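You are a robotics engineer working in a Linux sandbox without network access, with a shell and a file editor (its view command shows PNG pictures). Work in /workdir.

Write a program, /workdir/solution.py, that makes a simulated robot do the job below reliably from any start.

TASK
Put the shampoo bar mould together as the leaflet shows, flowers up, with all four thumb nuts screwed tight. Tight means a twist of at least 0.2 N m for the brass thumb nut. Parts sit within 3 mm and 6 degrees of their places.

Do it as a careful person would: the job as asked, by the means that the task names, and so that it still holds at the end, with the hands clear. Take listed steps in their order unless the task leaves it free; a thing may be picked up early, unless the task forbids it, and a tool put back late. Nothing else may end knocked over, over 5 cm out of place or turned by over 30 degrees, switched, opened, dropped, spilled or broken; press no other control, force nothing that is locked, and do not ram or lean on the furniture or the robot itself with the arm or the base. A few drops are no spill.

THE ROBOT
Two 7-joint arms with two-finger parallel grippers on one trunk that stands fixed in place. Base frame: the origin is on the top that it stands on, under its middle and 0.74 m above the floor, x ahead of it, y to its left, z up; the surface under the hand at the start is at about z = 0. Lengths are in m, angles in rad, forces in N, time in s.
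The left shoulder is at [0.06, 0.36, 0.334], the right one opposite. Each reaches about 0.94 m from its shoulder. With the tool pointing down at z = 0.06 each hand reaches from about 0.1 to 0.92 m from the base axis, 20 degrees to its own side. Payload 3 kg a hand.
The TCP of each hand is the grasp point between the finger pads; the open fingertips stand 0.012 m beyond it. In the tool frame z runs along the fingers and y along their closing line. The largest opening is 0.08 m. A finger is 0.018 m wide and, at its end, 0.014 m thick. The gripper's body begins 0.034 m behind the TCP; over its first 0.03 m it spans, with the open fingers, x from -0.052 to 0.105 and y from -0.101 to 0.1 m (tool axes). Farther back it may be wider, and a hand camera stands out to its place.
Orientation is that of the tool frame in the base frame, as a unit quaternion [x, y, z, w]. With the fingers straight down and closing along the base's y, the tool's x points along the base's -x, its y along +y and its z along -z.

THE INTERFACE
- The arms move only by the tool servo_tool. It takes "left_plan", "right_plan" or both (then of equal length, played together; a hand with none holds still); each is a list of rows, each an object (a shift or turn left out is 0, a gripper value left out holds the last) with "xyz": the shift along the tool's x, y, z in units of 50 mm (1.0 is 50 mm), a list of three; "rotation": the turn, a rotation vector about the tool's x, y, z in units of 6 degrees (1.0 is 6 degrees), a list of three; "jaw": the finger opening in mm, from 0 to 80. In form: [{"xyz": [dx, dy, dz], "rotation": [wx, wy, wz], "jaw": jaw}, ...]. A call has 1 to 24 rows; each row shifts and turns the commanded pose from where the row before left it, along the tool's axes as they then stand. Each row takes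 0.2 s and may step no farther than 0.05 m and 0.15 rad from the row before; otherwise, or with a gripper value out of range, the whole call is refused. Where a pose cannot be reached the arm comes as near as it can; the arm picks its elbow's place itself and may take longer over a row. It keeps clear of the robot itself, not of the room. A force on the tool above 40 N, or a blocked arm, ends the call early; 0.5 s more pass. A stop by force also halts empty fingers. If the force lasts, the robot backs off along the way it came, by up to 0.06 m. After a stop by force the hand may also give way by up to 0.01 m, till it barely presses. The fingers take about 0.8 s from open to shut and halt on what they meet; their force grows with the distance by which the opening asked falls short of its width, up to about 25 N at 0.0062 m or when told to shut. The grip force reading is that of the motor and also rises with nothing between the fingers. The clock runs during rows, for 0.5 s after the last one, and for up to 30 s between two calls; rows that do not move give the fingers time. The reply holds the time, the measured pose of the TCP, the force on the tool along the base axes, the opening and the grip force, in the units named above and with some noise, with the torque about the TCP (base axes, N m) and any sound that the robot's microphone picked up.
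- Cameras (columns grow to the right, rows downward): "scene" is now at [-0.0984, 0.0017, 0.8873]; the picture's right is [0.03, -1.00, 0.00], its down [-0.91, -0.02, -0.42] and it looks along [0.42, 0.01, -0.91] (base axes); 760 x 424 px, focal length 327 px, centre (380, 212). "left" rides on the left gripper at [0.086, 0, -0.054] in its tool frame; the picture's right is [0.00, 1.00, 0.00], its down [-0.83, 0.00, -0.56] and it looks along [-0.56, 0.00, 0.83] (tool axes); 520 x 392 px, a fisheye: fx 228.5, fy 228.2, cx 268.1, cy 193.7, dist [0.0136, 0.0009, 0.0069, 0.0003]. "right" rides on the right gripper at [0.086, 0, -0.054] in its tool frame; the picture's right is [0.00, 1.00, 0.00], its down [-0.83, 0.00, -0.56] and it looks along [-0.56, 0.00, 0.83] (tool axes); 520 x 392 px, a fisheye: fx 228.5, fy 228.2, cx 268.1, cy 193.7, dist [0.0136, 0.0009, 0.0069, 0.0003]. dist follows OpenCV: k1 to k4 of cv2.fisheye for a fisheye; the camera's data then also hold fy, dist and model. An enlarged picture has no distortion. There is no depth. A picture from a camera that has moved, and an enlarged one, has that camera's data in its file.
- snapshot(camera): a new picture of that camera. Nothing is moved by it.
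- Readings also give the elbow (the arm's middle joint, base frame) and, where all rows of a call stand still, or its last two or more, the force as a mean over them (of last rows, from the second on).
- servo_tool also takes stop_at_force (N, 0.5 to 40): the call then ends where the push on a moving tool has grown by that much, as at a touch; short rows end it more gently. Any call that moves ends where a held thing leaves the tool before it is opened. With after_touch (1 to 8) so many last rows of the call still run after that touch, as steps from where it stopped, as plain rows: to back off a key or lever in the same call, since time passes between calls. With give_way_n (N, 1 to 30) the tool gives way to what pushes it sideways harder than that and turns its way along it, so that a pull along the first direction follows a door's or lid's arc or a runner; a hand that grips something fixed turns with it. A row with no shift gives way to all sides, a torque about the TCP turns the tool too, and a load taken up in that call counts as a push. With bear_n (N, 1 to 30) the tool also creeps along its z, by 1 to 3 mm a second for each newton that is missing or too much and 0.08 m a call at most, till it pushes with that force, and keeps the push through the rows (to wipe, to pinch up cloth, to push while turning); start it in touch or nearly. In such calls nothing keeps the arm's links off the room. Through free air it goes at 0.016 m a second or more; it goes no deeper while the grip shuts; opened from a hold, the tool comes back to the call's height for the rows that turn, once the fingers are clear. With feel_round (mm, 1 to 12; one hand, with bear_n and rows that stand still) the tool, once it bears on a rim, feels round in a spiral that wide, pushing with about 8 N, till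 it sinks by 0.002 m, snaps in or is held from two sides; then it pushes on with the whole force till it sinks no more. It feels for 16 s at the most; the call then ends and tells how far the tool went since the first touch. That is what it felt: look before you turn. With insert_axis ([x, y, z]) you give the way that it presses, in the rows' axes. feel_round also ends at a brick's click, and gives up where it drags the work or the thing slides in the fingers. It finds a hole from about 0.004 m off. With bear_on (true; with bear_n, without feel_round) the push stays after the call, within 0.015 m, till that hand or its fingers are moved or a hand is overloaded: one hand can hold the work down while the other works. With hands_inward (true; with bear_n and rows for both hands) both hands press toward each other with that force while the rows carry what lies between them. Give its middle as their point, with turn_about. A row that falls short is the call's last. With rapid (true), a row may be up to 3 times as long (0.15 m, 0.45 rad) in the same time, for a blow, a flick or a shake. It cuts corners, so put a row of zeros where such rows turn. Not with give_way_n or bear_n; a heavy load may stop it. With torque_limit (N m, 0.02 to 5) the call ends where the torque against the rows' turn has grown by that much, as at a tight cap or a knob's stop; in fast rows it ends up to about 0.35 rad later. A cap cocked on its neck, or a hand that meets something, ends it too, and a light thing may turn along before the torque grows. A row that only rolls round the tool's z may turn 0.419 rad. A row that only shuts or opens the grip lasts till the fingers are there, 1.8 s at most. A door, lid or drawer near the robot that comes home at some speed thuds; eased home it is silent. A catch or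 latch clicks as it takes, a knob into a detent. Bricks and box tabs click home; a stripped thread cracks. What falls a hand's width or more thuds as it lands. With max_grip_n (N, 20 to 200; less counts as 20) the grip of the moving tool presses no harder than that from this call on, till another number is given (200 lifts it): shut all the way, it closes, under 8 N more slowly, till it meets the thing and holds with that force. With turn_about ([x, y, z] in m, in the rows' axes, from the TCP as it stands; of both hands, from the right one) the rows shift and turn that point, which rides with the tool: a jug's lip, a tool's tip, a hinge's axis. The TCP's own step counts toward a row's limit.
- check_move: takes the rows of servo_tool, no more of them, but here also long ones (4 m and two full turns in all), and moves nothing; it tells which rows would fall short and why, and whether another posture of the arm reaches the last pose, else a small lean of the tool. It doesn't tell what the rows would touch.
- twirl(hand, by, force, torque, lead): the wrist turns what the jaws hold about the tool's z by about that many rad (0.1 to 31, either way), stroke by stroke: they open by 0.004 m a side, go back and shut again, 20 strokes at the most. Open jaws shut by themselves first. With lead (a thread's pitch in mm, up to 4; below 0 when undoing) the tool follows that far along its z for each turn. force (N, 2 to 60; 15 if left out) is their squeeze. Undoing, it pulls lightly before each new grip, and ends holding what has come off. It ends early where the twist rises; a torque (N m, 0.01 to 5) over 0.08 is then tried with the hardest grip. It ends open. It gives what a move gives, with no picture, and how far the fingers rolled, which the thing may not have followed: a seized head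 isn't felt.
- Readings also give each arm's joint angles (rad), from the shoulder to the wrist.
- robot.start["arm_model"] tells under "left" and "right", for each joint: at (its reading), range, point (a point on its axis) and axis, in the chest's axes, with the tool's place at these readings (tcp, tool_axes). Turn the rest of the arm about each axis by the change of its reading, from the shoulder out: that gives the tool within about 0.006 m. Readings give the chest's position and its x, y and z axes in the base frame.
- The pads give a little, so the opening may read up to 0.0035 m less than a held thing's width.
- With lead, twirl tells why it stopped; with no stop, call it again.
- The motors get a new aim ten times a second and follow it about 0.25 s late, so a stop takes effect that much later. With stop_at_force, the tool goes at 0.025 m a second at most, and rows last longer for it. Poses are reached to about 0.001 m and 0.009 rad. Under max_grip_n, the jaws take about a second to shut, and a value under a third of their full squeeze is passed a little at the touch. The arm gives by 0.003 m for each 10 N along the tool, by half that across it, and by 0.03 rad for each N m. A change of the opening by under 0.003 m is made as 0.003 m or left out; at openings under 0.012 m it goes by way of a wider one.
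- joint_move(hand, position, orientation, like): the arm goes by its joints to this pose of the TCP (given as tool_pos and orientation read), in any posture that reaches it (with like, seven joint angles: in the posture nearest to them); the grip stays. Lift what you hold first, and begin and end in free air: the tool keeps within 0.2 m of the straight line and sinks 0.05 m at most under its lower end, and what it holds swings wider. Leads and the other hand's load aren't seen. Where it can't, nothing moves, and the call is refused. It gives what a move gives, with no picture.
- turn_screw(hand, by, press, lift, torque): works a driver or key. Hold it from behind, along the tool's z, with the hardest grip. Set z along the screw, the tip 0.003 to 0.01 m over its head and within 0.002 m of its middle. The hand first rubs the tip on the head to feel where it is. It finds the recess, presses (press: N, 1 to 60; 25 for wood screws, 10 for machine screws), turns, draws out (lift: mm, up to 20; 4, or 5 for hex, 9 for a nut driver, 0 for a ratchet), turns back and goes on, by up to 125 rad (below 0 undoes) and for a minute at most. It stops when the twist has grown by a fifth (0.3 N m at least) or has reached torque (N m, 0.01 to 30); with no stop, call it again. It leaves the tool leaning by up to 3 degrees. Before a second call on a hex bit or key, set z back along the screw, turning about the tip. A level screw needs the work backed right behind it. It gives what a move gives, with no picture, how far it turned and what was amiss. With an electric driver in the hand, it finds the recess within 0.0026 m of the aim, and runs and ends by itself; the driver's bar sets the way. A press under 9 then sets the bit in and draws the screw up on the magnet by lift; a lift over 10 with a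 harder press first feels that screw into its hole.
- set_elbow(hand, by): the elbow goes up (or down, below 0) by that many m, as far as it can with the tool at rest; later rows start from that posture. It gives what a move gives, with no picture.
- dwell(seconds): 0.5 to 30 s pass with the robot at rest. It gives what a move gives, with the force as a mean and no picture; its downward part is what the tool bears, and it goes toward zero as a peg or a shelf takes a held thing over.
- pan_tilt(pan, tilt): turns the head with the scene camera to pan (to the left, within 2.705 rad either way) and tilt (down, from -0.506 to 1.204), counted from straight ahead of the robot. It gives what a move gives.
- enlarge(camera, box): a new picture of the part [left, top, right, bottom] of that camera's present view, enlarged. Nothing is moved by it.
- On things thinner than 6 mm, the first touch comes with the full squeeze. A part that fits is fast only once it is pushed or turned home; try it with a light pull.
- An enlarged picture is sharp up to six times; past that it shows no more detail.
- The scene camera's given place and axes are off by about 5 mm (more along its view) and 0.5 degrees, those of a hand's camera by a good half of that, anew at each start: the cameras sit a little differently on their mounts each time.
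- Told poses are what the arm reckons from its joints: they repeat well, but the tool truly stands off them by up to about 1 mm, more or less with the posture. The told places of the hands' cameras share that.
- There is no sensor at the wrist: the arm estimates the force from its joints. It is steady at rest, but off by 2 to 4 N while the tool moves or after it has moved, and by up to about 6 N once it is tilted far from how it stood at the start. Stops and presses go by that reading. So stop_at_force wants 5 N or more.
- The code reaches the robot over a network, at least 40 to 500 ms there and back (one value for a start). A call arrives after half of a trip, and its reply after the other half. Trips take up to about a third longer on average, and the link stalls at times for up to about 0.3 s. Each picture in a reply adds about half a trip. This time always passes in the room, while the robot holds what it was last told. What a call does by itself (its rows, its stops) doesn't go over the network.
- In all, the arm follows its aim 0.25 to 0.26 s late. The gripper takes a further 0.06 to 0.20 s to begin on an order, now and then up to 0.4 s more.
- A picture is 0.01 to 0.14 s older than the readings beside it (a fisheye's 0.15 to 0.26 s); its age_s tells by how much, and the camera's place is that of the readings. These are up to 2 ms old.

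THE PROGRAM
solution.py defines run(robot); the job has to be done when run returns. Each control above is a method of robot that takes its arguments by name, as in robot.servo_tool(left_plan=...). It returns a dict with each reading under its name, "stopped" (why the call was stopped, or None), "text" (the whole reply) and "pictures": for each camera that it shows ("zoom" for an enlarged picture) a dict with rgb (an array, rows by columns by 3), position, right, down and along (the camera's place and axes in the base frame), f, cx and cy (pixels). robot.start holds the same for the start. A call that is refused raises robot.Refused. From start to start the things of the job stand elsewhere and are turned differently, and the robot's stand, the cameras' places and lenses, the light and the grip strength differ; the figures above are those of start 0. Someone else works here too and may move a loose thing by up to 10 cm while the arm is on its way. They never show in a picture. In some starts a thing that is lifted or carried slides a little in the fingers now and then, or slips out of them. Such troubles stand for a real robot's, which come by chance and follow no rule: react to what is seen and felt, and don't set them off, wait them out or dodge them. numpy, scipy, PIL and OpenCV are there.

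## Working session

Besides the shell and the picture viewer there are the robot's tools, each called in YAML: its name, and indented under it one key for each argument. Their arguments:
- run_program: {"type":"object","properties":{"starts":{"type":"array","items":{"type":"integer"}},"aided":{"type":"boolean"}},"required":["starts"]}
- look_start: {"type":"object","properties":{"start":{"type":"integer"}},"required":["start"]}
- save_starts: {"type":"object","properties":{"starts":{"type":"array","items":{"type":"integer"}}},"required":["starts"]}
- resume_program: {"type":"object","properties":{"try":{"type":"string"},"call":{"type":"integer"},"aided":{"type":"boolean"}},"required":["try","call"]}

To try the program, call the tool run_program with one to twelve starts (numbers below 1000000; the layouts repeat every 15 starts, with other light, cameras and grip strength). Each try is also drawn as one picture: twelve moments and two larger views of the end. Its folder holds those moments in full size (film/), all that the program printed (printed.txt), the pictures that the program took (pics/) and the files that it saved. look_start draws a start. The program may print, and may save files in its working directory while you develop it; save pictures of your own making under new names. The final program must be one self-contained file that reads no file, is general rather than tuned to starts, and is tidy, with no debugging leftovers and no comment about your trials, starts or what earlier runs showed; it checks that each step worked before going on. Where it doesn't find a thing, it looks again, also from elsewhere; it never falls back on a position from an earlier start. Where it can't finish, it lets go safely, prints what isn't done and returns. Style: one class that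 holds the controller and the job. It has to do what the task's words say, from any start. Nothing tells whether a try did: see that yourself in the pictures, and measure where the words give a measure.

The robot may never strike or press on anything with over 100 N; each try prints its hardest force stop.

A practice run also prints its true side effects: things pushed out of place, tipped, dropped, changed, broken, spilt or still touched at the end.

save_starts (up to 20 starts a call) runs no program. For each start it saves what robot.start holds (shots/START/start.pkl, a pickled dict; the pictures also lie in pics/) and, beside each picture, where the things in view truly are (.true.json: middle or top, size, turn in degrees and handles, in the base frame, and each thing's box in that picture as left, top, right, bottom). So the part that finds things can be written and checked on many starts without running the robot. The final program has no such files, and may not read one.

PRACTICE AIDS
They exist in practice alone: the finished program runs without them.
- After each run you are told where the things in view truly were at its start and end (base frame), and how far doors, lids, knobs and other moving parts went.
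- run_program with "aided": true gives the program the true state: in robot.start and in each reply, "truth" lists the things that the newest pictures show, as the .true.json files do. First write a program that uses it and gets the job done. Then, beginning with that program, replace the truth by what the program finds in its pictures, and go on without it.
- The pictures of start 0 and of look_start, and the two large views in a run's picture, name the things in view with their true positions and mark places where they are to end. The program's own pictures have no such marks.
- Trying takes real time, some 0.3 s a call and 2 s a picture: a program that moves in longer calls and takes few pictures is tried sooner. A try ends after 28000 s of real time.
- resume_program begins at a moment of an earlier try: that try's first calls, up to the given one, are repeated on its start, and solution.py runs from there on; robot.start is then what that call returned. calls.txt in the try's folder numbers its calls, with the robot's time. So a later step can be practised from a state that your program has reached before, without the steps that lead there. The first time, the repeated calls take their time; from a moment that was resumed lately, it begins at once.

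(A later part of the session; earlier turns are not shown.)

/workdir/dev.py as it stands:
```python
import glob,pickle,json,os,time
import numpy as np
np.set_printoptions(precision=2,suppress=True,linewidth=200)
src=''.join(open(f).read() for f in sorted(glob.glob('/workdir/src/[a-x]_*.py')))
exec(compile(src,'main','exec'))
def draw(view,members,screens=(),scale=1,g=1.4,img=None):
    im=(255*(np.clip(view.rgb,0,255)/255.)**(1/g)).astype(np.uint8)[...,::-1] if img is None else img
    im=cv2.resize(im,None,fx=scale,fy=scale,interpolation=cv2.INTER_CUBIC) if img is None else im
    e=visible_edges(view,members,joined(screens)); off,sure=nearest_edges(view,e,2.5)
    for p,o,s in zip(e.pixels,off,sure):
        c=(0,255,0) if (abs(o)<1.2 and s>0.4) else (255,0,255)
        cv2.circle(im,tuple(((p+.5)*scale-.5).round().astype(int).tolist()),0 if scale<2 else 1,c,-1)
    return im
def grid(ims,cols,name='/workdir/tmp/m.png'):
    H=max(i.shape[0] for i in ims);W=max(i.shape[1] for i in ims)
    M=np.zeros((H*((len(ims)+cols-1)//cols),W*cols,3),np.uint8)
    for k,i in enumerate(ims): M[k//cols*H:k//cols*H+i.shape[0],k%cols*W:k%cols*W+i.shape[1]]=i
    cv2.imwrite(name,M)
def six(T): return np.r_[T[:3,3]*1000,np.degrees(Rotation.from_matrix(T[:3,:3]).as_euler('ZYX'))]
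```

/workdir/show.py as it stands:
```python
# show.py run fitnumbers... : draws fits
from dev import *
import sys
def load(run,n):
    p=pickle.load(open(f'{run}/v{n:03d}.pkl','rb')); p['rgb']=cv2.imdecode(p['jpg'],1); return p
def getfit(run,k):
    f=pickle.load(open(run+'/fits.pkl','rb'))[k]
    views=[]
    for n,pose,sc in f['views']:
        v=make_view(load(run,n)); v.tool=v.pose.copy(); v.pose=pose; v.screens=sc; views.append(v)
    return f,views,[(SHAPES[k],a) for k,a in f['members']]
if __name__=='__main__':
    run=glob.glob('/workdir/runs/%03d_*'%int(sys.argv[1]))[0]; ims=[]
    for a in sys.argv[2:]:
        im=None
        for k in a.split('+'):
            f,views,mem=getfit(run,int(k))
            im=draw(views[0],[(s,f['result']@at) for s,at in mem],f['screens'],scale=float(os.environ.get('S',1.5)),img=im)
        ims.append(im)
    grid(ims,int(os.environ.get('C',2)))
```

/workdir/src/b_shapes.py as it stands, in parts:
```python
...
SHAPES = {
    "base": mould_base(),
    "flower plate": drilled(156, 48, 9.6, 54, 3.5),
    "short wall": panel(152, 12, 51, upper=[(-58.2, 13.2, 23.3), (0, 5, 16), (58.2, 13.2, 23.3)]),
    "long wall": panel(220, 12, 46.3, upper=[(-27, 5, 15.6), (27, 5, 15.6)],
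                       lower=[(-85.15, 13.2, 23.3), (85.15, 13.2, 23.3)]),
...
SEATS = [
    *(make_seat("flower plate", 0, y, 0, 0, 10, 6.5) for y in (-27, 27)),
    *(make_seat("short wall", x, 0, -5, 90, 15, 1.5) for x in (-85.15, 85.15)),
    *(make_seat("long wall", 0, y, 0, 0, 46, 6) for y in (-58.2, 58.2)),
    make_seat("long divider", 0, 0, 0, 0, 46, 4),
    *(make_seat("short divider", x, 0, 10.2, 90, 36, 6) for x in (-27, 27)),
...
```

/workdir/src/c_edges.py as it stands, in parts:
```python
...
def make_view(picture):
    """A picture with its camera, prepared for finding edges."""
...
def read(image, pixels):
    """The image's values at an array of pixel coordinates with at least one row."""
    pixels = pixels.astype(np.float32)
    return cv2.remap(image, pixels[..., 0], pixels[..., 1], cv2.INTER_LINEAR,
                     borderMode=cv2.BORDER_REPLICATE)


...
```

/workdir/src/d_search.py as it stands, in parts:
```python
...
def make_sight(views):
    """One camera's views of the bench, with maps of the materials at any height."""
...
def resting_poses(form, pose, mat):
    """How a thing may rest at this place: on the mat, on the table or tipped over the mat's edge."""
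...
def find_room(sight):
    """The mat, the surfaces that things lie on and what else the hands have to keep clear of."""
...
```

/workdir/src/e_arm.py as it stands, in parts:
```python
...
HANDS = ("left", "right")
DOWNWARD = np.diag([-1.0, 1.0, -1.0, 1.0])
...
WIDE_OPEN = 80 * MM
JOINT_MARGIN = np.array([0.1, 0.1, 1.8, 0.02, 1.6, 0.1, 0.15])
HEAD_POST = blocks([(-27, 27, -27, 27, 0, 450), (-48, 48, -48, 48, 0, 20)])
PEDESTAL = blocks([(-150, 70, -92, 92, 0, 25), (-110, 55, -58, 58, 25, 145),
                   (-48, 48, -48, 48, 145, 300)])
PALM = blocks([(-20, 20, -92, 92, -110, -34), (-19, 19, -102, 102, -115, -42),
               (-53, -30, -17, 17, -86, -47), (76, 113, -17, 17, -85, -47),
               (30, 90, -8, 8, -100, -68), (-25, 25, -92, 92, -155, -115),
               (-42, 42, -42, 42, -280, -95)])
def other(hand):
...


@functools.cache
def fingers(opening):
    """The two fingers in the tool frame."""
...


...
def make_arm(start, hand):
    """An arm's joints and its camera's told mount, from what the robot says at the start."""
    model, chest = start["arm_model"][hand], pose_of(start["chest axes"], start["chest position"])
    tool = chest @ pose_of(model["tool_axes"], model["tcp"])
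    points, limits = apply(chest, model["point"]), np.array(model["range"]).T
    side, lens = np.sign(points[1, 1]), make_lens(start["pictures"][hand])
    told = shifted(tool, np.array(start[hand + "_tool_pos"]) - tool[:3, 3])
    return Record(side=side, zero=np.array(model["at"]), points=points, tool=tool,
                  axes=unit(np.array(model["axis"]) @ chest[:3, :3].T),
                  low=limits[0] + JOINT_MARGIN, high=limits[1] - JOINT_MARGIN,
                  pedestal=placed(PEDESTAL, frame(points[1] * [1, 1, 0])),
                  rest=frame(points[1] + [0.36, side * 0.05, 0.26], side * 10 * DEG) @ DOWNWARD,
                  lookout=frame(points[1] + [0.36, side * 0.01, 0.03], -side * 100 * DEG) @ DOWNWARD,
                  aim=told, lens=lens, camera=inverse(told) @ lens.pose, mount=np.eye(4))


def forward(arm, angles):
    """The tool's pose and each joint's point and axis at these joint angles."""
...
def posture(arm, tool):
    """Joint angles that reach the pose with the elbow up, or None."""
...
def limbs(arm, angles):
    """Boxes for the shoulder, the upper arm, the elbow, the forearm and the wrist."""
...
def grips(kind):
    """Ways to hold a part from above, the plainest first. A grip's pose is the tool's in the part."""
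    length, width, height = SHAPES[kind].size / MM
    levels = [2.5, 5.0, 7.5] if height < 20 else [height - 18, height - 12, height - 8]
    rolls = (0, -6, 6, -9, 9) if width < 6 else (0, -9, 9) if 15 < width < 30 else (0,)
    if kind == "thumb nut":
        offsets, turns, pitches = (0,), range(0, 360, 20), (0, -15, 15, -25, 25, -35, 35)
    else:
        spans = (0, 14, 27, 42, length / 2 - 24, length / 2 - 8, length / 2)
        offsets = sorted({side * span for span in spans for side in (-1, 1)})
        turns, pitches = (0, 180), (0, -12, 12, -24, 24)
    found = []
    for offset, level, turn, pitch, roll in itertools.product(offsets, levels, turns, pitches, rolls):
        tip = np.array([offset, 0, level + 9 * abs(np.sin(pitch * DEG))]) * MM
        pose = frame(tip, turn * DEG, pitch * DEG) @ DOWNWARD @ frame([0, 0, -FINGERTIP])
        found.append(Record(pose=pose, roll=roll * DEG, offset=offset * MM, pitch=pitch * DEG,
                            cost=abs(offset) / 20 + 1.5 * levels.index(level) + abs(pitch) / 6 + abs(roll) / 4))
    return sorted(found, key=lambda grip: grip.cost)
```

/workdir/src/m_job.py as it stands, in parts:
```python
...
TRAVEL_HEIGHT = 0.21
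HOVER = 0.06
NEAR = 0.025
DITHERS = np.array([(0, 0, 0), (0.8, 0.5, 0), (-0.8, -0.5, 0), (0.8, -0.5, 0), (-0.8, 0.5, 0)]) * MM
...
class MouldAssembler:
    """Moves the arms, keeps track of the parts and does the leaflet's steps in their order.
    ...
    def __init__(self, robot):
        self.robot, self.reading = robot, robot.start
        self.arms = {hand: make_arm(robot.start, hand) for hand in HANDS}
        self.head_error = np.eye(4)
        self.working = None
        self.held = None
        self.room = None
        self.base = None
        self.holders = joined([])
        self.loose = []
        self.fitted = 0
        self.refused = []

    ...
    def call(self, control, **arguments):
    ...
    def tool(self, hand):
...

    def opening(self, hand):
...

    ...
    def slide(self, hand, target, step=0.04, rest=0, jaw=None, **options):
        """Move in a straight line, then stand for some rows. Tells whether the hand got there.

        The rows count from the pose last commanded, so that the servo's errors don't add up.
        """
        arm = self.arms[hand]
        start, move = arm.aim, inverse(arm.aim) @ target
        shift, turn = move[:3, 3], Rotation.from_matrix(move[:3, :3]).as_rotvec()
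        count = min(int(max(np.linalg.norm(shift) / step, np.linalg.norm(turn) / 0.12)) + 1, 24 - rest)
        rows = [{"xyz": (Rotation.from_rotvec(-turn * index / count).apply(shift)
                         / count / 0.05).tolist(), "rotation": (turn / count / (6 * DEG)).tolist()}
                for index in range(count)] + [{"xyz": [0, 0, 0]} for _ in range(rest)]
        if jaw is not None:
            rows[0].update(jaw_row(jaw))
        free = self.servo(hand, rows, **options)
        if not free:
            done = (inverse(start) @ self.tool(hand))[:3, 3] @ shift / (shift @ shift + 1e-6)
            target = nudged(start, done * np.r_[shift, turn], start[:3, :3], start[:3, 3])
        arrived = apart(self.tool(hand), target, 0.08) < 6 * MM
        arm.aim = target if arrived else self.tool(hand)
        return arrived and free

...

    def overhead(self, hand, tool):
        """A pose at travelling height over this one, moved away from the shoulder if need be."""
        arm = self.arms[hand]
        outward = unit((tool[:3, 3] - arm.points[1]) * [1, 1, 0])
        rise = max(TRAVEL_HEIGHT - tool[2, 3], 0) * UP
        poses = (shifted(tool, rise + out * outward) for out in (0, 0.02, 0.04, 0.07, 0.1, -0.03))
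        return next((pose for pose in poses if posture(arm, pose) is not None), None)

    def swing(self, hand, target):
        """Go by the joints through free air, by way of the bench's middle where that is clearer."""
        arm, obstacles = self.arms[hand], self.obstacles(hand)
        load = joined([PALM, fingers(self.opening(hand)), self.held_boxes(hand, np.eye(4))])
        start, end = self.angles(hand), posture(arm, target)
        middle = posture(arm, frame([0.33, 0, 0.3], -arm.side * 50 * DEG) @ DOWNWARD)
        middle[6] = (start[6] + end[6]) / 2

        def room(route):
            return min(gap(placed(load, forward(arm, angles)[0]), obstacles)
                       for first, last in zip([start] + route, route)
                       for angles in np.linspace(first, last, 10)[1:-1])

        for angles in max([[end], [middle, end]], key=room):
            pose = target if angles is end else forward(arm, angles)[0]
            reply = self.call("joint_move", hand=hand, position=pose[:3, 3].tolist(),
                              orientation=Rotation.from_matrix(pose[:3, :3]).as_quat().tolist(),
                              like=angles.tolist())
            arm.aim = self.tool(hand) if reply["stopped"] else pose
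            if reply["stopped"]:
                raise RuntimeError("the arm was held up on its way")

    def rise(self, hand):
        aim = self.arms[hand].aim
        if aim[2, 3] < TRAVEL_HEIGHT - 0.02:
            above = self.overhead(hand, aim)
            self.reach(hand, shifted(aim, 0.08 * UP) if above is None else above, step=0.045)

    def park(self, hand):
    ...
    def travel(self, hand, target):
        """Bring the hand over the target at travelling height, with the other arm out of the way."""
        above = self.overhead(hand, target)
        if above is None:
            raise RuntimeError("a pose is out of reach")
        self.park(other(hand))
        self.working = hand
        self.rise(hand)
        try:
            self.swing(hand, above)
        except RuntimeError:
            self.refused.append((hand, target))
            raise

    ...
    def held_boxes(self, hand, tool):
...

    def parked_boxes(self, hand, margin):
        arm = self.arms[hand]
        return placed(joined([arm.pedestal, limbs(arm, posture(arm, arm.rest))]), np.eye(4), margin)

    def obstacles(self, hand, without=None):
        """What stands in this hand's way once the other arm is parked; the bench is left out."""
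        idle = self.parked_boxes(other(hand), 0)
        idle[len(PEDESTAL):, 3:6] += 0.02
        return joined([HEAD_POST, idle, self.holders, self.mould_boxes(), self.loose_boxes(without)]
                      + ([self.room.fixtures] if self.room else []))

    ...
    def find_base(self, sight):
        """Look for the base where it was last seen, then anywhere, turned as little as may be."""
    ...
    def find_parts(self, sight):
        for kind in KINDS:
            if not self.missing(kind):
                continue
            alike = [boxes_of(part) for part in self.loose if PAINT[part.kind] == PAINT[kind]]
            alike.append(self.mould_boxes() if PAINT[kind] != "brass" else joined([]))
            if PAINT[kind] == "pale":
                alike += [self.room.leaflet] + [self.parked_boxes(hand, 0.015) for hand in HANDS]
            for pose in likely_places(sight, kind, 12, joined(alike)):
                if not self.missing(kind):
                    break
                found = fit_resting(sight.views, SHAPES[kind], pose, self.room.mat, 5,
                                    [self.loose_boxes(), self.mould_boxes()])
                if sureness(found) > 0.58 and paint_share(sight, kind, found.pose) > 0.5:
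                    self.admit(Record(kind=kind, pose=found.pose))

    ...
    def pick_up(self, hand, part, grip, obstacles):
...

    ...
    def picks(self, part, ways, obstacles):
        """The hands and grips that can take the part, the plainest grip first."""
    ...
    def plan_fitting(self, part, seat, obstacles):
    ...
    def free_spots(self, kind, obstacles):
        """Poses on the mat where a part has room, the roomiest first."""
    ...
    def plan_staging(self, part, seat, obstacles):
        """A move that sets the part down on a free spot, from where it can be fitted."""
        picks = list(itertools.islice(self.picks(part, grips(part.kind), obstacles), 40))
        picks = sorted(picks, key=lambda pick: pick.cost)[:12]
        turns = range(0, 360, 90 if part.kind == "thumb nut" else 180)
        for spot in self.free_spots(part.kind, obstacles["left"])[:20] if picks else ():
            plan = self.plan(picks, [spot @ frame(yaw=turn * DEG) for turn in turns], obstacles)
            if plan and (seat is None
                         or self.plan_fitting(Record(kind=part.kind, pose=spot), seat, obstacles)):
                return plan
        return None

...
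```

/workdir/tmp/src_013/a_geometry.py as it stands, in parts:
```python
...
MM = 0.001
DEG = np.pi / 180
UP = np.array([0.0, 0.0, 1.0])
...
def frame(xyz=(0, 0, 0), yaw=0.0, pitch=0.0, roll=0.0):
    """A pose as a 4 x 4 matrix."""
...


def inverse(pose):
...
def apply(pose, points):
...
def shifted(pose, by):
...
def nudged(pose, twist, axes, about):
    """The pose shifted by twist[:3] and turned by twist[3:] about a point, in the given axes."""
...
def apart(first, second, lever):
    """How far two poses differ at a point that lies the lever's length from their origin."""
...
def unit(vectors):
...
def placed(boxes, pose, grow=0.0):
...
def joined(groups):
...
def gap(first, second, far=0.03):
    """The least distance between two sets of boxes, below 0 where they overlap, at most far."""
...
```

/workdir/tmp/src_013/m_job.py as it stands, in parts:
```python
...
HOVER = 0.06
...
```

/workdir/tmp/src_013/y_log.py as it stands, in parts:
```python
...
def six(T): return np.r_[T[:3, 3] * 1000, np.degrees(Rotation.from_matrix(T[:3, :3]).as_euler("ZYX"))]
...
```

```bash
cd /workdir && python - <<'E'
import re
p='src/e_arm.py'; s=open(p).read()
s=s.replace("""JOINT_MARGIN = np.array""","""REST = np.array([0.9, 0, -1.0, 1.25, 0, 1.89, 0])
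JOINT_MARGIN = np.array""")
s=s.replace("""                  rest=frame(points[1] + [0.36, side * 0.05, 0.26], side * 10 * DEG) @ DOWNWARD,
""","")
s=s.replace("""@functools.cache
def grips(kind):""","""def parked_boxes(arm, margin):
    \"\"\"An arm at rest, with a margin round its limbs. Its shoulder is turned out of the way.\"\"\"
    return joined([arm.pedestal, placed(limbs(arm, REST), np.eye(4), margin)])


@functools.cache
def grips(kind):""")
s=s.replace("(0, -15, 15, -25, 25, -35, 35)","(0, -15, 15, -25, 25, -35, 35, -45, 45)")
open(p,'w').write(s)
p='src/m_job.py'; s=open(p).read()
s=s.replace("""        self.head_error = np.eye(4)
        self.working""","""        self.body = {hand: joined([HEAD_POST, parked_boxes(self.arms[other(hand)], 0.02)])
                     for hand in HANDS}
        self.head_error = np.eye(4)
        self.working""")
a=s.index("    def overhead("); b=s.index("    def rise(")
s=s[:a]+'''    def overhead(self, hand, tool):
        """A pose at travelling height over this one, moved clear of the robot if need be, or None."""
        arm = self.arms[hand]
        rise = max(TRAVEL_HEIGHT - tool[2, 3], 0) * UP
        ways = unit(np.array([tool[:3, 3] - arm.points[1], MIDDLE - tool[:3, 3], -tool[:3, 2]]) * [1, 1, 0])
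        for aside in [0 * UP] + [length * way for length in (0.03, 0.06, 0.1, 0.14) for way in ways]:
            pose = shifted(tool, rise + aside)
            angles = posture(arm, pose)
            if angles is not None and min(
                    gap(joined([placed(PALM, pose), limbs(arm, angles)]), self.body[hand]),
                    gap(placed(PALM, pose), arm.pedestal)) > 5 * MM:
                return pose
        return None

    def swing(self, hand, end):
        """Go by the joints through free air, by way of the bench's middle where that is clearer."""
        arm, obstacles = self.arms[hand], self.obstacles(hand)
        load = joined([PALM, fingers(self.opening(hand)), self.held_boxes(hand, np.eye(4))])
        start, middle = self.angles(hand), posture(arm, frame(MIDDLE, -arm.side * 50 * DEG) @ DOWNWARD)
        middle[6] = (start[6] + end[6]) / 2

        def room(route):
            return min(gap(placed(load, forward(arm, angles)[0]), obstacles)
                       for first, last in zip([start] + route, route)
                       for angles in np.linspace(first, last, 10)[1:-1])

        for angles in max([[end], [middle, end]], key=room):
            pose = forward(arm, angles)[0]
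            reply = self.call("joint_move", hand=hand, position=pose[:3, 3].tolist(),
                              orientation=Rotation.from_matrix(pose[:3, :3]).as_quat().tolist(),
                              like=angles.tolist())
            arm.aim = self.tool(hand) if reply["stopped"] else pose
            if reply["stopped"]:
                raise RuntimeError("the arm was held up on its way")

'''+s[b:]
s=s.replace("""        arm = self.arms[hand]
        if apart(self.tool(hand), arm.rest, 0.05) > 0.02:
            self.rise(hand)
            try:
                self.swing(hand, arm.rest)
            except RuntimeError:
                self.slide(hand, shifted(arm.aim, 0.1 * unit((arm.rest - arm.aim)[:3, 3])))
                self.swing(hand, arm.rest)
""","""        arm = self.arms[hand]
        rest = forward(arm, REST)[0]
        if apart(self.tool(hand), rest, 0.05) > 0.02:
            self.rise(hand)
            try:
                self.swing(hand, REST)
            except RuntimeError:
                self.slide(hand, shifted(arm.aim, 0.1 * unit((rest - arm.aim)[:3, 3])))
                self.swing(hand, REST)
""")
s=s.replace("            self.swing(hand, above)\n","            self.swing(hand, posture(self.arms[hand], above))\n")
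s=s.replace("""    def parked_boxes(self, hand, margin):
        arm = self.arms[hand]
        return placed(joined([arm.pedestal, limbs(arm, posture(arm, arm.rest))]), np.eye(4), margin)

""","")
s=s.replace("""        idle = self.parked_boxes(other(hand), 0)
        idle[len(PEDESTAL):, 3:6] += 0.02
        return joined([HEAD_POST, idle, self.holders""","""        return joined([self.body[hand], self.holders""")
s=s.replace("[self.parked_boxes(hand, 0.015) for hand in HANDS]","[placed(parked_boxes(arm, 0), np.eye(4), 0.015)\n                                                for arm in self.arms.values()]")
s=s.replace("HOVER = 0.06\n","MIDDLE = np.array([0.33, 0, 0.3])\nHOVER = 0.06\n")
open(p,'w').write(s)
E
cat > t21.py <<'E'
from show import *
import sys,collections
C=pickle.load(open('tmp/colours.pkl','rb'))
st=pickle.load(open('shots/0/start.pkl','rb'))
job=MouldAssembler(Record(start=st))
run='runs/014_start106'
views=[make_view(load(run,k)) for k in range(2,6)]
for v in views: v.pose=inverse(C[run]['G'])@v.pose
job.room=find_room(make_sight(views)); job.base=frame([0.32,0.12,0.0082]); job.fitted=11
for xy in [(58,-233),(125,-241),(202,-377),(164,-176),(64,-120),(71,43),(113,-210),(60,-180),(130,-280),(170,-330),(150,-400),(100,0),(60,60),(60,230),(130,260)]:
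    part=Record(kind='thumb nut',pose=frame([xy[0]*MM,xy[1]*MM,0]))
    obs={h:job.obstacles(h) for h in HANDS}
    t=time.time()
    ps=list(itertools.islice(job.picks(part,grips(part.kind),obs),40))
    ps.sort(key=lambda p:p.cost)
    print(xy,len(ps),['%s p%.0f r%.0f z%.0f %.1f'%(p.hand[0],p.grip.pitch/DEG,p.grip.roll/DEG,p.pick.tool[2,3]/MM,p.cost) for p in ps[:3]],'%.1fs'%(time.time()-t))
E
python t21.py
```

```text
(58, -233) 23 ['r p45 r0 z17 11.7', 'r p45 r0 z17 12.4', 'l p35 r0 z17 12.9'] 1.6s
(125, -241) 40 ['l p-15 r0 z16 6.9', 'l p-15 r0 z16 7.2', 'l p-25 r0 z17 7.7'] 0.8s
(202, -377) 40 ['l p-15 r0 z16 7.7', 'l p-15 r0 z16 7.9', 'l p-25 r0 z17 8.0'] 0.7s
(164, -176) 40 ['l p0 r0 z14 1.5', 'l p0 r0 z14 1.5', 'l p0 r0 z14 1.5'] 0.3s
(64, -120) 40 ['l p35 r0 z17 8.1', 'l p35 r0 z17 8.5', 'l p25 r0 z17 9.0'] 1.8s
(71, 43) 35 ['r p-25 r0 z17 9.7', 'l p15 r0 z16 10.5', 'l p-15 r0 z16 10.5'] 1.0s
(113, -210) 40 ['l p0 r0 z14 4.7', 'l p0 r0 z14 4.7', 'l p0 r0 z14 4.7'] 0.4s
(60, -180) 40 ['l p35 r0 z17 8.7', 'l p25 r0 z17 9.0', 'l p-25 r0 z17 9.0'] 2.8s
(130, -280) 0 [] 0.5s
(170, -330) 40 ['l p-25 r0 z17 8.0', 'l p-25 r0 z17 8.0', 'l p-15 r0 z16 8.4'] 0.6s
(150, -400) 9 ['l p-25 r0 z17 11.3', 'l p-25 r0 z20 12.8', 'l p-25 r0 z17 13.3'] 0.7s
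(100, 0) 40 ['l p0 r0 z14 4.0', 'r p0 r0 z14 4.0', 'r p0 r0 z14 4.0'] 0.3s
(60, 60) 40 ['r p-25 r0 z17 10.2', 'l p15 r0 z16 11.7', 'l p-15 r0 z16 11.7'] 1.5s
(60, 230) 28 ['r p35 r0 z17 11.3', 'r p25 r0 z17 12.7', 'l p45 r0 z17 12.7'] 1.7s
(130, 260) 7 ['r p-25 r0 z17 11.9', 'r p-25 r0 z20 13.4', 'r p-15 r9 z21 13.7'] 0.6s
```

```bash
cd /workdir && (python plantest.py 106 107 108 109 111 112 0 5 > tmp/p1.txt 2>&1 & python plantest.py 114 115 116 117 119 13 113 > tmp/p2.txt 2>&1; wait); cat tmp/p1.txt tmp/p2.txt
```

```text
106 missing ['thumb nut'] err 1.0 8.0s
106 r:4.2 l:12.3 lo14:2.9 lo14p-12:5.1 lo14:2.7 ro14:2.5 rr9:4.5 ro27:3.7 ro-27:2.9 l:3.7 lo-14p12:5.8 l:0.1 Tl10 l:0.0 Tl10 l:2.6 Tl10 r:5.8 Tr10 18.8s worst 4.1
107 missing [] err 1.5 7.4s
107 ro14:5.6 l:12.0 r:4.3 lp12:4.9 r:3.0 r:1.7 rr6:6.3 ro27:3.7 ro27:2.6 lp12:6.4 lo27:3.8 r:4.2 Tr10 l:4.1 Tl10 l:5.0 Tl10 STAGE[ 195. -315.]->[308. 310.]lp25:10.4 r:2.8 Tr10 19.4s worst 3.7
108 missing [] err 0.9 6.2s
108 r:4.2 r:12.8 r:1.7 l:3.0 lo14:1.1 l:3.5 lo-42r-9:7.0 ro27:5.2 ro-27:2.9 ro27:7.1 l:5.0 r:5.9 Tr10 STAGE[ 213. -192.]->[398.  -9.]l:1.5 r:3.6 Tr10 l:1.5 Tl10 l:2.9 Tl10 30.3s worst 9.6
109 missing [] err 2.8 7.1s
109 lo14:7.1 lo-42:10.7 l:3.0 lo14:2.8 l:1.9 l:0.3 lo-14r-6:7.6 lo-27:2.6 lo27:2.6 l:2.5 lo27:4.0 l:0.0 Tl10 STAGE[  58. -233.]->[358. 271.]lp35:12.1 l:0.6 Tl10 STAGE[ 199. -170.]->[358. 271.]lp-15:3.0 r:1.5 Tr10 STAGE[71. 43.]->[358. 271.]rp-25:8.8 r:0.0 Tr10 14.1s worst 2.0
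111 missing ['clamp bar'] err 8.2 8.1s
111 r:4.2 l:12.6 l:2.7 lo14p12:6.1 r:2.1 r:0.1 rr9:6.3 ro27:3.7 ro27:3.1 l:3.8 STAGE[435. 518.]->[314. 313.]lo14p12r-9:9.8 r:3.9 l:1.5 Tl10 l:0.1 Tl10 r:5.5 Tr10 l:5.3 Tl10 17.9s worst 3.3
112 missing [] err 2.7 7.4s
112 l:4.2 l:10.9 l:2.1 l:0.3 l:2.1 ro14:2.2 ro14r9:5.2 ro27:3.7 ro-27:2.9 l:4.0 l:2.2 l:1.0 Tl10 r:5.5 Tr10 l:5.6 Tl10 STAGE[ 312. -301.]->[438. 270.]lr-9:5.3 l:0.3 Tl10 16.9s worst 3.8
0 r:5.1 l:12.0 lo14:2.9 r:2.7 r:0.7 r:0.0 rr6:8.4 ro27:3.7 ro-27:2.8 l:3.8 lo42:4.8 r:1.5 Tr10 l:3.5 Tl10 STAGE[ 240. -320.]->[357. 271.]l:4.4 r:1.5 Tr10 STAGE[ 125. -241.]->[357. 271.]lp-25:8.0 l:0.7 Tl10 20.3s worst 3.5
5 r:4.7 l:11.9 l:2.1 lo14:1.0 l:1.9 lo-27:1.9 lr-9:5.0 lo-27:2.6 lo-27:2.6 l:2.4 l:2.2 STAGE[ 246. -110.]->[437. 221.]lp-15:4.9 r:1.8 Tr10 l:3.4 Tl10 l:2.3 Tl10 l:2.8 Tl10 15.1s worst 2.5
114 missing [] err 1.3 7.4s
114 l:5.4 l:10.7 lo14:3.1 lo14:1.0 STAGE[401. 299.]->[ 238. -170.]lo102:6.9 l:0.0 l:0.5 lo14r-6:6.8 lo-27:2.6 lo27:2.6 lo-27:3.8 l:2.8 l:0.8 Tl10 r:3.4 Tr10 l:4.7 Tl10 STAGE[  64. -120.]->[358. -50.]lp35:7.2 l:1.8 Tl10 19.3s worst 3.2
115 missing [] err 3.0 7.5s
115 ro14:5.2 l:11.8 l:1.9 l:1.2 l:1.8 lo-27:1.5 lr-6:6.1 lo-27:2.6 lo-27:3.1 l:2.2 l:2.2 l:1.7 Tl10 l:2.3 Tl10 STAGE[ 268. -156.]->[238. 210.]lp35:7.1 r:3.0 Tr10 STAGE[ 258. -396.]->[238. 210.]rp35:7.0 r:1.3 Tr10 14.3s worst 2.5
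116 missing [] err 1.0 6.3s
116 l:4.2 l:10.9 r:3.2 l:2.7 l:1.8 lo14:1.0 lr-9:5.7 lo-27:2.8 lo-27:2.6 lo-14p12:5.9 lo14:4.5 l:0.3 Tl10 r:1.8 Tr10 l:1.6 Tl10 l:0.0 Tl10 16.3s worst 2.9
117 missing [] err 1.7 5.9s
117 ro14:5.5 l:12.1 l:2.1 lo14:0.9 l:2.1 l:0.3 lr-6:6.2 lo-27:2.6 lo27:2.6 l:2.5 l:2.3 r:2.3 Tr10 l:1.5 Tl10 l:2.3 Tl10 STAGE[ 201. -255.]->[318. 310.]lp-15r9:6.7 r:1.9 Tr10 12.5s worst 2.4
119 missing [] err 1.7 7.6s
119 r:4.2 l:12.2 l:2.2 l:0.6 STAGE[357. 307.]->[398. 391.]ro-110:18.7 lo27:3.6 ro-27:6.1 ro27r6:7.6 ro27:3.7 ro-27:3.0 l:3.7 STAGE[417. 515.]->[358. -89.]lo-14:1.4 l:2.5 l:0.1 Tl10 l:1.0 Tl10 r:2.8 Tr10 STAGE[ 201. -152.]->[318. -49.]lp15:4.4 l:0.8 Tl10 17.5s worst 3.4
13 ro14:4.9 l:12.1 r:3.3 l:2.9 l:1.9 l:0.3 lr-6:7.6 lo-27:2.7 lo-27:2.6 lp24:7.5 l:3.0 r:2.6 Tr10 STAGE[ 244. -106.]->[397. 271.]l:1.9 r:1.5 Tr10 l:1.6 Tl10 l:4.1 Tl10 24.6s worst 3.9
113 missing ['thumb nut'] err 6.1 6.9s
113 ro14:5.0 l:11.4 l:2.0 l:1.7 l:1.7 l:0.4 lr-9:8.0 lo-27:2.6 lo-27:3.2 l:2.2 l:2.2 l:0.8 Tl10 l:3.1 Tl10 l:4.5 Tl10 NONE thumb nut[array([ 201.99, -377.  ])] Tl10 14.4s worst 2.5
```

```bash
cd /workdir && cat > t22.py <<'E'
from show import *
import sys,collections
C=pickle.load(open('tmp/colours.pkl','rb'))
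st=pickle.load(open('shots/0/start.pkl','rb'))
job=MouldAssembler(Record(start=st))
run='runs/014_start113'
views=[make_view(load(run,k)) for k in range(2,6)]
for v in views: v.pose=inverse(C[run]['G'])@v.pose
s=make_sight(views); job.room=find_room(s); job.find_base(s); job.fitted=14
print(six(job.room.mat.pose)); print((job.room.fixtures[:,:6]*1000).round())
part=Record(kind='thumb nut',pose=frame([0.202,-0.377,0]))
obs={h:job.obstacles(h) for h in HANDS}
ps=list(itertools.islice(job.picks(part,grips(part.kind),obs),40))
ps.sort(key=lambda p:p.cost)
print(len(ps),['%s p%.0f r%.0f z%.0f %.1f'%(p.hand[0],p.grip.pitch/DEG,p.grip.roll/DEG,p.pick.tool[2,3]/MM,p.cost) for p in ps[:13]])
print([ (t['name'],t['centre']) for t in C[run]['truth'] if 'nut' in t['name']])
grid([ (255*(np.clip(v.rgb,0,255)/255.)**(1/1.4)).astype(np.uint8)[...,::-1] for v in views],2)
E
python t22.py
```

```text
[367.23   8.68   0.13  -0.01   0.12  -0.1 ]
[[ 609.    9.  130.  213.    2.  151.]
 [ 367.  696.   64.  800.  112.   65.]
 [ 368. -713.  501.  800.   78.  500.]
 [ 534. -494.   25.   96.   66.   25.]]
0 []
[('brass thumb nut', [0.088, -0.1, 0.007]), ('brass thumb nut', [0.219, -0.24, 0.015]), ('brass thumb nut', [0.199, -0.377, 0.009]), ('brass thumb nut', [0.249, -0.291, 0.015])]
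```

View /workdir/tmp/m.png

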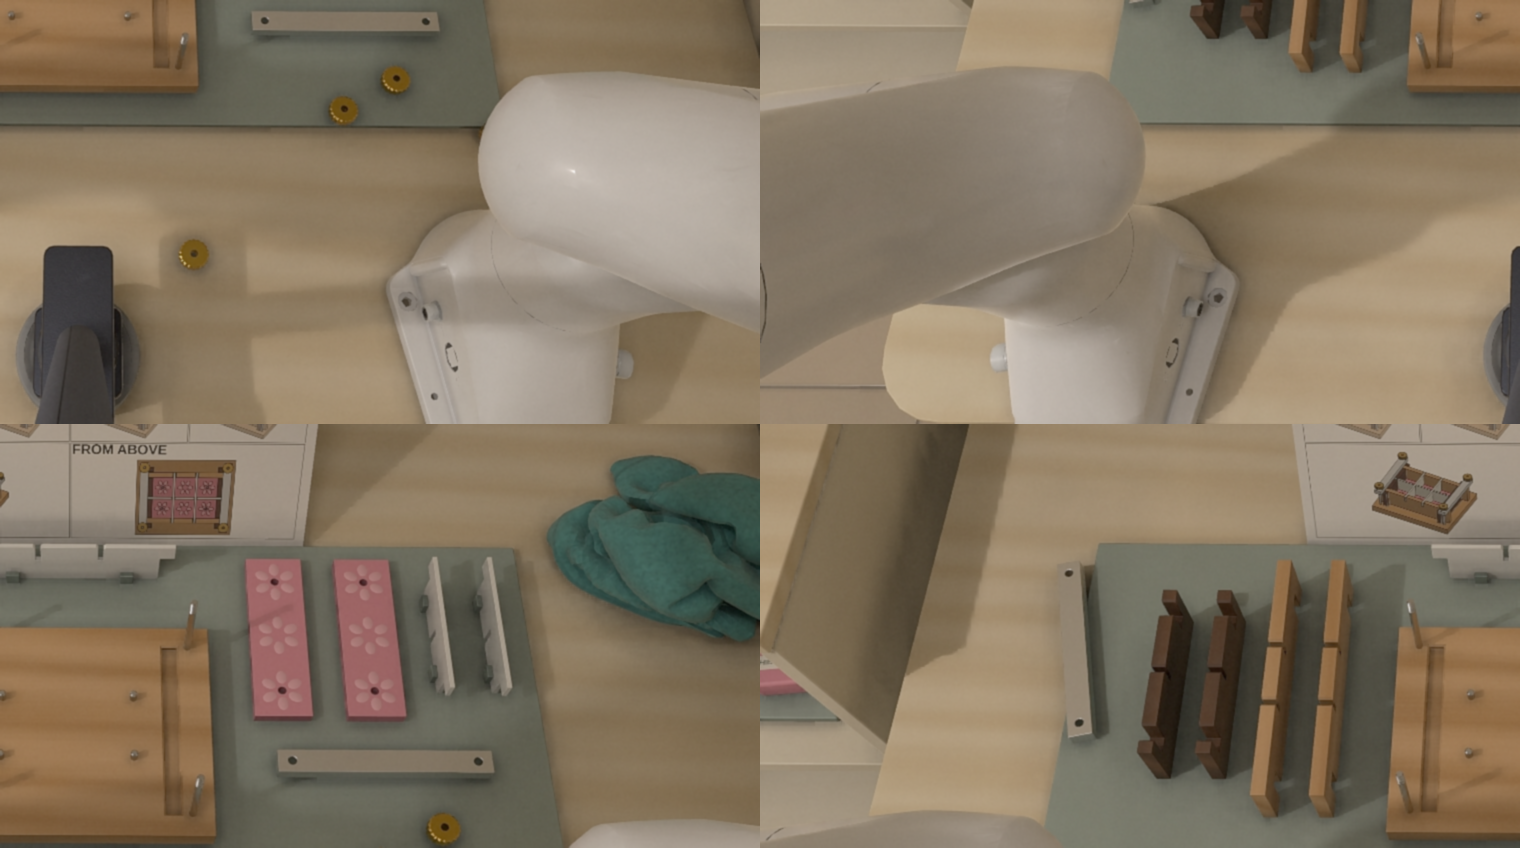

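```bash
cd /workdir && cat >> t22.py <<'E'
t=[t for t in C[run]['truth'] if 'nut' in t['name']][2]; print(t)
for pose in resting_poses(SHAPES['thumb nut'],frame([*t['centre'][:2],0]),job.room.mat):
    part=Record(kind='thumb nut',pose=pose); print(six(pose))
    why=collections.Counter()
    for g in grips(part.kind):
        for hand in HANDS:
            arm=job.arms[hand]
            gripping = part.pose @ g.pose
            tool = nudged(gripping, np.r_[0, 0, 0, g.roll, 0, 0], gripping[:3, :3], apply(part.pose, g.pose[:3, 3]))
            boxes = joined([placed(fingers(0.031), tool), placed(PALM, tool, 1.5 * MM)])
            if gap(boxes,job.room.bench)<MM: why[hand,'bench']+=1; continue
            if gap(boxes,joined([obs[hand],arm.pedestal]))<0.7*MM: why[hand,'obst']+=1; continue
            if posture(arm,tool) is None: why[hand,'posture']+=1; continue
            if job.overhead(hand,shifted(tool,-HOVER*tool[:3,2])) is None: why[hand,'overhead']+=1; continue
            why[hand,'else',job.pick_up(hand,part,g,obs[hand]) is not None, round(gap(limbs(arm,posture(arm,tool)),obs[hand]),2)]+=1
    print(sorted(why.items()))
E
python t22.py | tail -8
```

```text
 [ 534. -494.   25.   96.   66.   25.]]
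0 []
[('brass thumb nut', [0.088, -0.1, 0.007]), ('brass thumb nut', [0.219, -0.24, 0.015]), ('brass thumb nut', [0.199, -0.377, 0.009]), ('brass thumb nut', [0.249, -0.291, 0.015])]
{'name': 'brass thumb nut', 'centre': [0.199, -0.377, 0.009], 'size': [0.026, 0.025, 0.014], 'yaw': -9.0, 'tilt': 16, 'foot_top_z': [-0.002, 0.019]}
[ 199. -377.    0.    0.    0.    0.]
[(('left', 'bench'), 1385), (('left', 'obst'), 73), (('right', 'bench'), 1385), (('right', 'obst'), 73)]
[ 202.07 -377.      4.6     0.    -26.     -0.  ]
[(('left', 'bench'), 1043), (('left', 'else', False, np.float64(-0.03)), 1), (('left', 'else', False, np.float64(0.0)), 3), (('left', 'else', True, np.float64(0.0)), 13), (('left', 'else', True, np.float64(0.01)), 3), (('left', 'else', True, np.float64(0.02)), 11), (('left', 'else', True, np.float64(0.03)), 5), (('left', 'obst'), 350), (('left', 'posture'), 29), (('right', 'bench'), 1043), (('right', 'obst'), 308), (('right', 'posture'), 107)]
```

```bash
cd /workdir && cat >> t22.py <<'E'
picks = list(itertools.islice(job.picks(part, grips(part.kind), obs), 40))
picks = sorted(picks, key=lambda pick: pick.cost)[:12]
print(['%s p%.0f r%.0f z%.0f %.1f'%(p.hand[0],p.grip.pitch/DEG,p.grip.roll/DEG,p.pick.tool[2,3]/MM,p.cost) for p in picks])
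for spot in job.free_spots(part.kind, obs["left"])[:20]:
    plan=job.plan(picks, [spot @ frame(yaw=turn * DEG) for turn in range(0,360,90)], obs)
    print(six(spot)[:2], plan and plan.cost, bool(job.plan_fitting(Record(kind=part.kind, pose=spot), SEATS[14], obs)))
E
python t22.py | tail -21
```

```text
['l p-35 r0 z23 12.2', 'l p-45 r0 z24 12.4', 'l p-45 r0 z25 12.6', 'l p-35 r0 z25 13.7', 'l p-45 r9 z23 13.8', 'l p-45 r0 z26 14.0', 'l p-45 r0 z26 14.0', 'l p-45 r0 z28 14.2', 'l p-35 r9 z23 14.2', 'l p-45 r-9 z26 15.1', 'l p-35 r0 z28 15.3', 'l p-45 r9 z25 15.4']
[237.28 208.71] None True
[277.28 208.7 ] None True
[317.28 208.7 ] None True
[357.28 208.69] None True
[397.28 208.69] None True
[437.28 208.68] 18.901870532201215 True
[ 237.22 -191.29] None True
[ 277.22 -191.3 ] None True
[ 317.22 -191.3 ] None True
[ 357.22 -191.31] None True
[ 397.22 -191.31] None True
[ 437.22 -191.32] None True
[237.29 248.71] None True
[277.29 248.7 ] None True
[317.29 248.7 ] None True
[357.29 248.69] None True
[397.29 248.68] None True
[437.29 248.68] 17.958745539635565 True
[ 237.22 -231.29] None True
[ 277.22 -231.3 ] None True
```

```bash
cd /workdir && sed -i 's/turns = range(0, 360, 90 if part.kind == "thumb nut" else 180)/turns = range(0, 360, 45 if part.kind == "thumb nut" else 180)/; s/obstacles\["left"\])\[:20\]/obstacles["left"])[:40]/' src/m_job.py && python plantest.py 113 109; grep -n "nut" runs/013_start0/log.txt | tail -30; cat runs/013_start0/printed.txt | tail; sed -n 270,300p runs/013_start0/calls.txt
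```

```text
113 missing ['thumb nut'] err 6.1 5.1s
113 ro14:5.0 l:11.4 l:2.0 l:1.7 l:1.7 l:0.4 lr-9:8.0 lo-27:2.6 lo-27:3.2 l:2.2 l:2.2 l:0.8 Tl10 l:3.1 Tl10 l:4.5 Tl10 NONE thumb nut[array([ 201.99, -377.  ])] Tl10 15.5s worst 2.4
109 missing [] err 2.8 5.4s
109 lo14:7.1 lo-42:10.7 l:3.0 lo14:2.8 l:1.9 l:0.3 lo-14r-6:7.6 lo-27:2.6 lo27:2.6 l:2.5 lo27:4.0 l:0.0 Tl10 STAGE[  58. -233.]->[358. 271.]lp35:12.1 l:0.6 Tl10 STAGE[ 199. -170.]->[358. 271.]lp-15:3.0 r:1.5 Tr10 STAGE[71. 43.]->[358. 271.]rp-25:8.8 r:0.0 Tr10 15.5s worst 2.2
359:TAKE thumb nut [269. -45.   8.  -5.   0.   0.] right grip [ 0.   0.  14.5 80.   0.   0. ] roll 0 cost 2.8 open 40/40 drop 0.0
364:    fit#125 v[72] thumb nut [269.4 -45.3   7.8  -5.   -0.   -0. ] d [ 0.4 -0.3 -0.2 -0.  -0.   0. ] sup 0.58 n 67 truth-est [-0.4  0.3  0.2] yaw -0.0 tilt 0
373:    fit#127 v[73] thumb nut [423.  155.1 194.4 -13.7   0.3  -0.4] d [-0.5 -0.5  0.8 -0.1  0.5  0. ] sup 0.72 n 62 truth-est [-0.1 -0.2  0.6] yaw -0.3 tilt 0
376:    fit#129 v[74] thumb nut [422.  155.2 104.8 -13.7   0.2  -0.2] d [-0.1 -0.   0.1 -0.   0.1  0. ] sup 0.71 n 62 truth-est [-1.  -0.2  1.2] yaw -0.3 tilt 0
388:FILL thumb nut filled 12 real 1542 s
389:TAKE thumb nut [ 121. -136.    0.   20.    0.    0.] left grip [  0.    0.   14.5 -80.    0.    0. ] roll 0 cost 5.0 open 40/40 drop 0.0
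394:    fit#131 v[79] thumb nut [ 121.5 -135.7   -0.2   20.     0.1    0.1] d [ 0.5  0.3 -0.2  0.   0.1  0. ] sup 0.58 n 67 truth-est [-0.5 -0.3  0.2] yaw -0.0 tilt 0
403:    fit#133 v[80] thumb nut [385.8   6.3 195.2 -13.7   0.3   0.2] d [-1.1 -0.3  0.1 -0.   0.3 -0. ] sup 0.68 n 63 truth-est [0.2 0.7 0.8] yaw -0.3 tilt 0
406:    fit#135 v[81] thumb nut [386.3   7.4 105.3 -13.7  -0.3   0. ] d [ 0.  -0.  -0.  -0.   0.1  0. ] sup 0.67 n 63 truth-est [-0.3  0.6  0.7] yaw -0.3 tilt 1
416:FILL thumb nut filled 13 real 1026 s
417:TAKE thumb nut [ 240. -320.    0.  108.    0.    0.] left grip [  0.    0.   14.5 140.    0.    0. ] roll 0 cost 5.1 open 40/40 drop 0.0
420:MISHAP joint_move was refused: it found no way there; nothing moved [('brass thumb nut', [0.421, 0.153, 0.093], 169.0, 0), ('brass thumb nut', [0.384, 0.006, 0.094], 176.0, 0), ('brass thumb nut', [0.24, -0.32, 0.007], 108.0, 0), ('brass thumb nut', [0.125, -0.241, 0.007], 83.0, 0)]
421:FILL thumb nut filled 13 real 10 s
423:TAKE thumb nut [ 240. -320.    0.  108.    0.    0.] left grip [  0.    0.   14.5 140.    0.    0. ] roll 0 cost 5.4 open 40/40 drop 0.0
425:MISHAP joint_move was refused: it found no way there; nothing moved [('brass thumb nut', [0.421, 0.153, 0.093], 169.0, 0), ('brass thumb nut', [0.384, 0.006, 0.094], 176.0, 0), ('brass thumb nut', [0.24, -0.32, 0.007], 108.0, 0), ('brass thumb nut', [0.125, -0.241, 0.007], 83.0, 0)]
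426:FILL thumb nut filled 13 real 6 s
427:TAKE thumb nut [ 240. -320.    0.  108.    0.    0.] left grip [  0.    0.   14.5 140.    0.    0. ] roll 0 cost 5.4 open 40/40 drop 0.0
429:MISHAP joint_move was refused: it found no way there; nothing moved [('brass thumb nut', [0.421, 0.153, 0.093], 169.0, 0), ('brass thumb nut', [0.384, 0.006, 0.094], 176.0, 0), ('brass thumb nut', [0.24, -0.32, 0.007], 108.0, 0), ('brass thumb nut', [0.125, -0.241, 0.007], 83.0, 0)]
430:FILL thumb nut filled 13 real 7 s
431:TAKE thumb nut [ 240. -320.    0.  108.    0.    0.] left grip [  0.    0.   14.5 140.    0.    0. ] roll 0 cost 5.4 open 40/40 drop 0.0
433:MISHAP joint_move was refused: it found no way there; nothing moved [('brass thumb nut', [0.421, 0.153, 0.093], 169.0, 0), ('brass thumb nut', [0.384, 0.006, 0.094], 176.0, 0), ('brass thumb nut', [0.24, -0.32, 0.007], 108.0, 0), ('brass thumb nut', [0.125, -0.241, 0.007], 83.0, 0)]
434:FILL thumb nut filled 13 real 6 s
mishap at call 249 the clamp bar can't be fitted as it is held
mishap at call 330 joint_move was refused: it found no way there; nothing moved
mishap at call 332 joint_move was refused: it found no way there; nothing moved
mishap at call 333 joint_move was refused: it found no way there; nothing moved
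mishap at call 334 joint_move was refused: it found no way there; nothing moved
filled 13 calls 335 views 84 time 815.5
270 419.6 s joint_move
271 419.8 s snapshot
272 421.9 s servo_tool
273 422.2 s snapshot
274 423.5 s servo_tool
275 425.5 s servo_tool
276 425.7 s snapshot
277 427.9 s servo_tool
278 429.5 s servo_tool
279 429.8 s snapshot
280 432.7 s servo_tool
281 435.6 s joint_move
282 438.4 s joint_move
283 440.2 s servo_tool
284 440.5 s enlarge
285 442.2 s servo_tool
286 444.2 s servo_tool
287 445.4 s servo_tool
288 446.7 s servo_tool
289 447.9 s servo_tool
290 449.3 s servo_tool
291 451.7 s joint_move
292 451.9 s snapshot
293 454.0 s servo_tool
294 454.3 s snapshot
295 455.6 s servo_tool
296 458.1 s servo_tool
297 521.2 s twirl
298 521.5 s snapshot
299 582.6 s twirl
300 582.9 s snapshot
```

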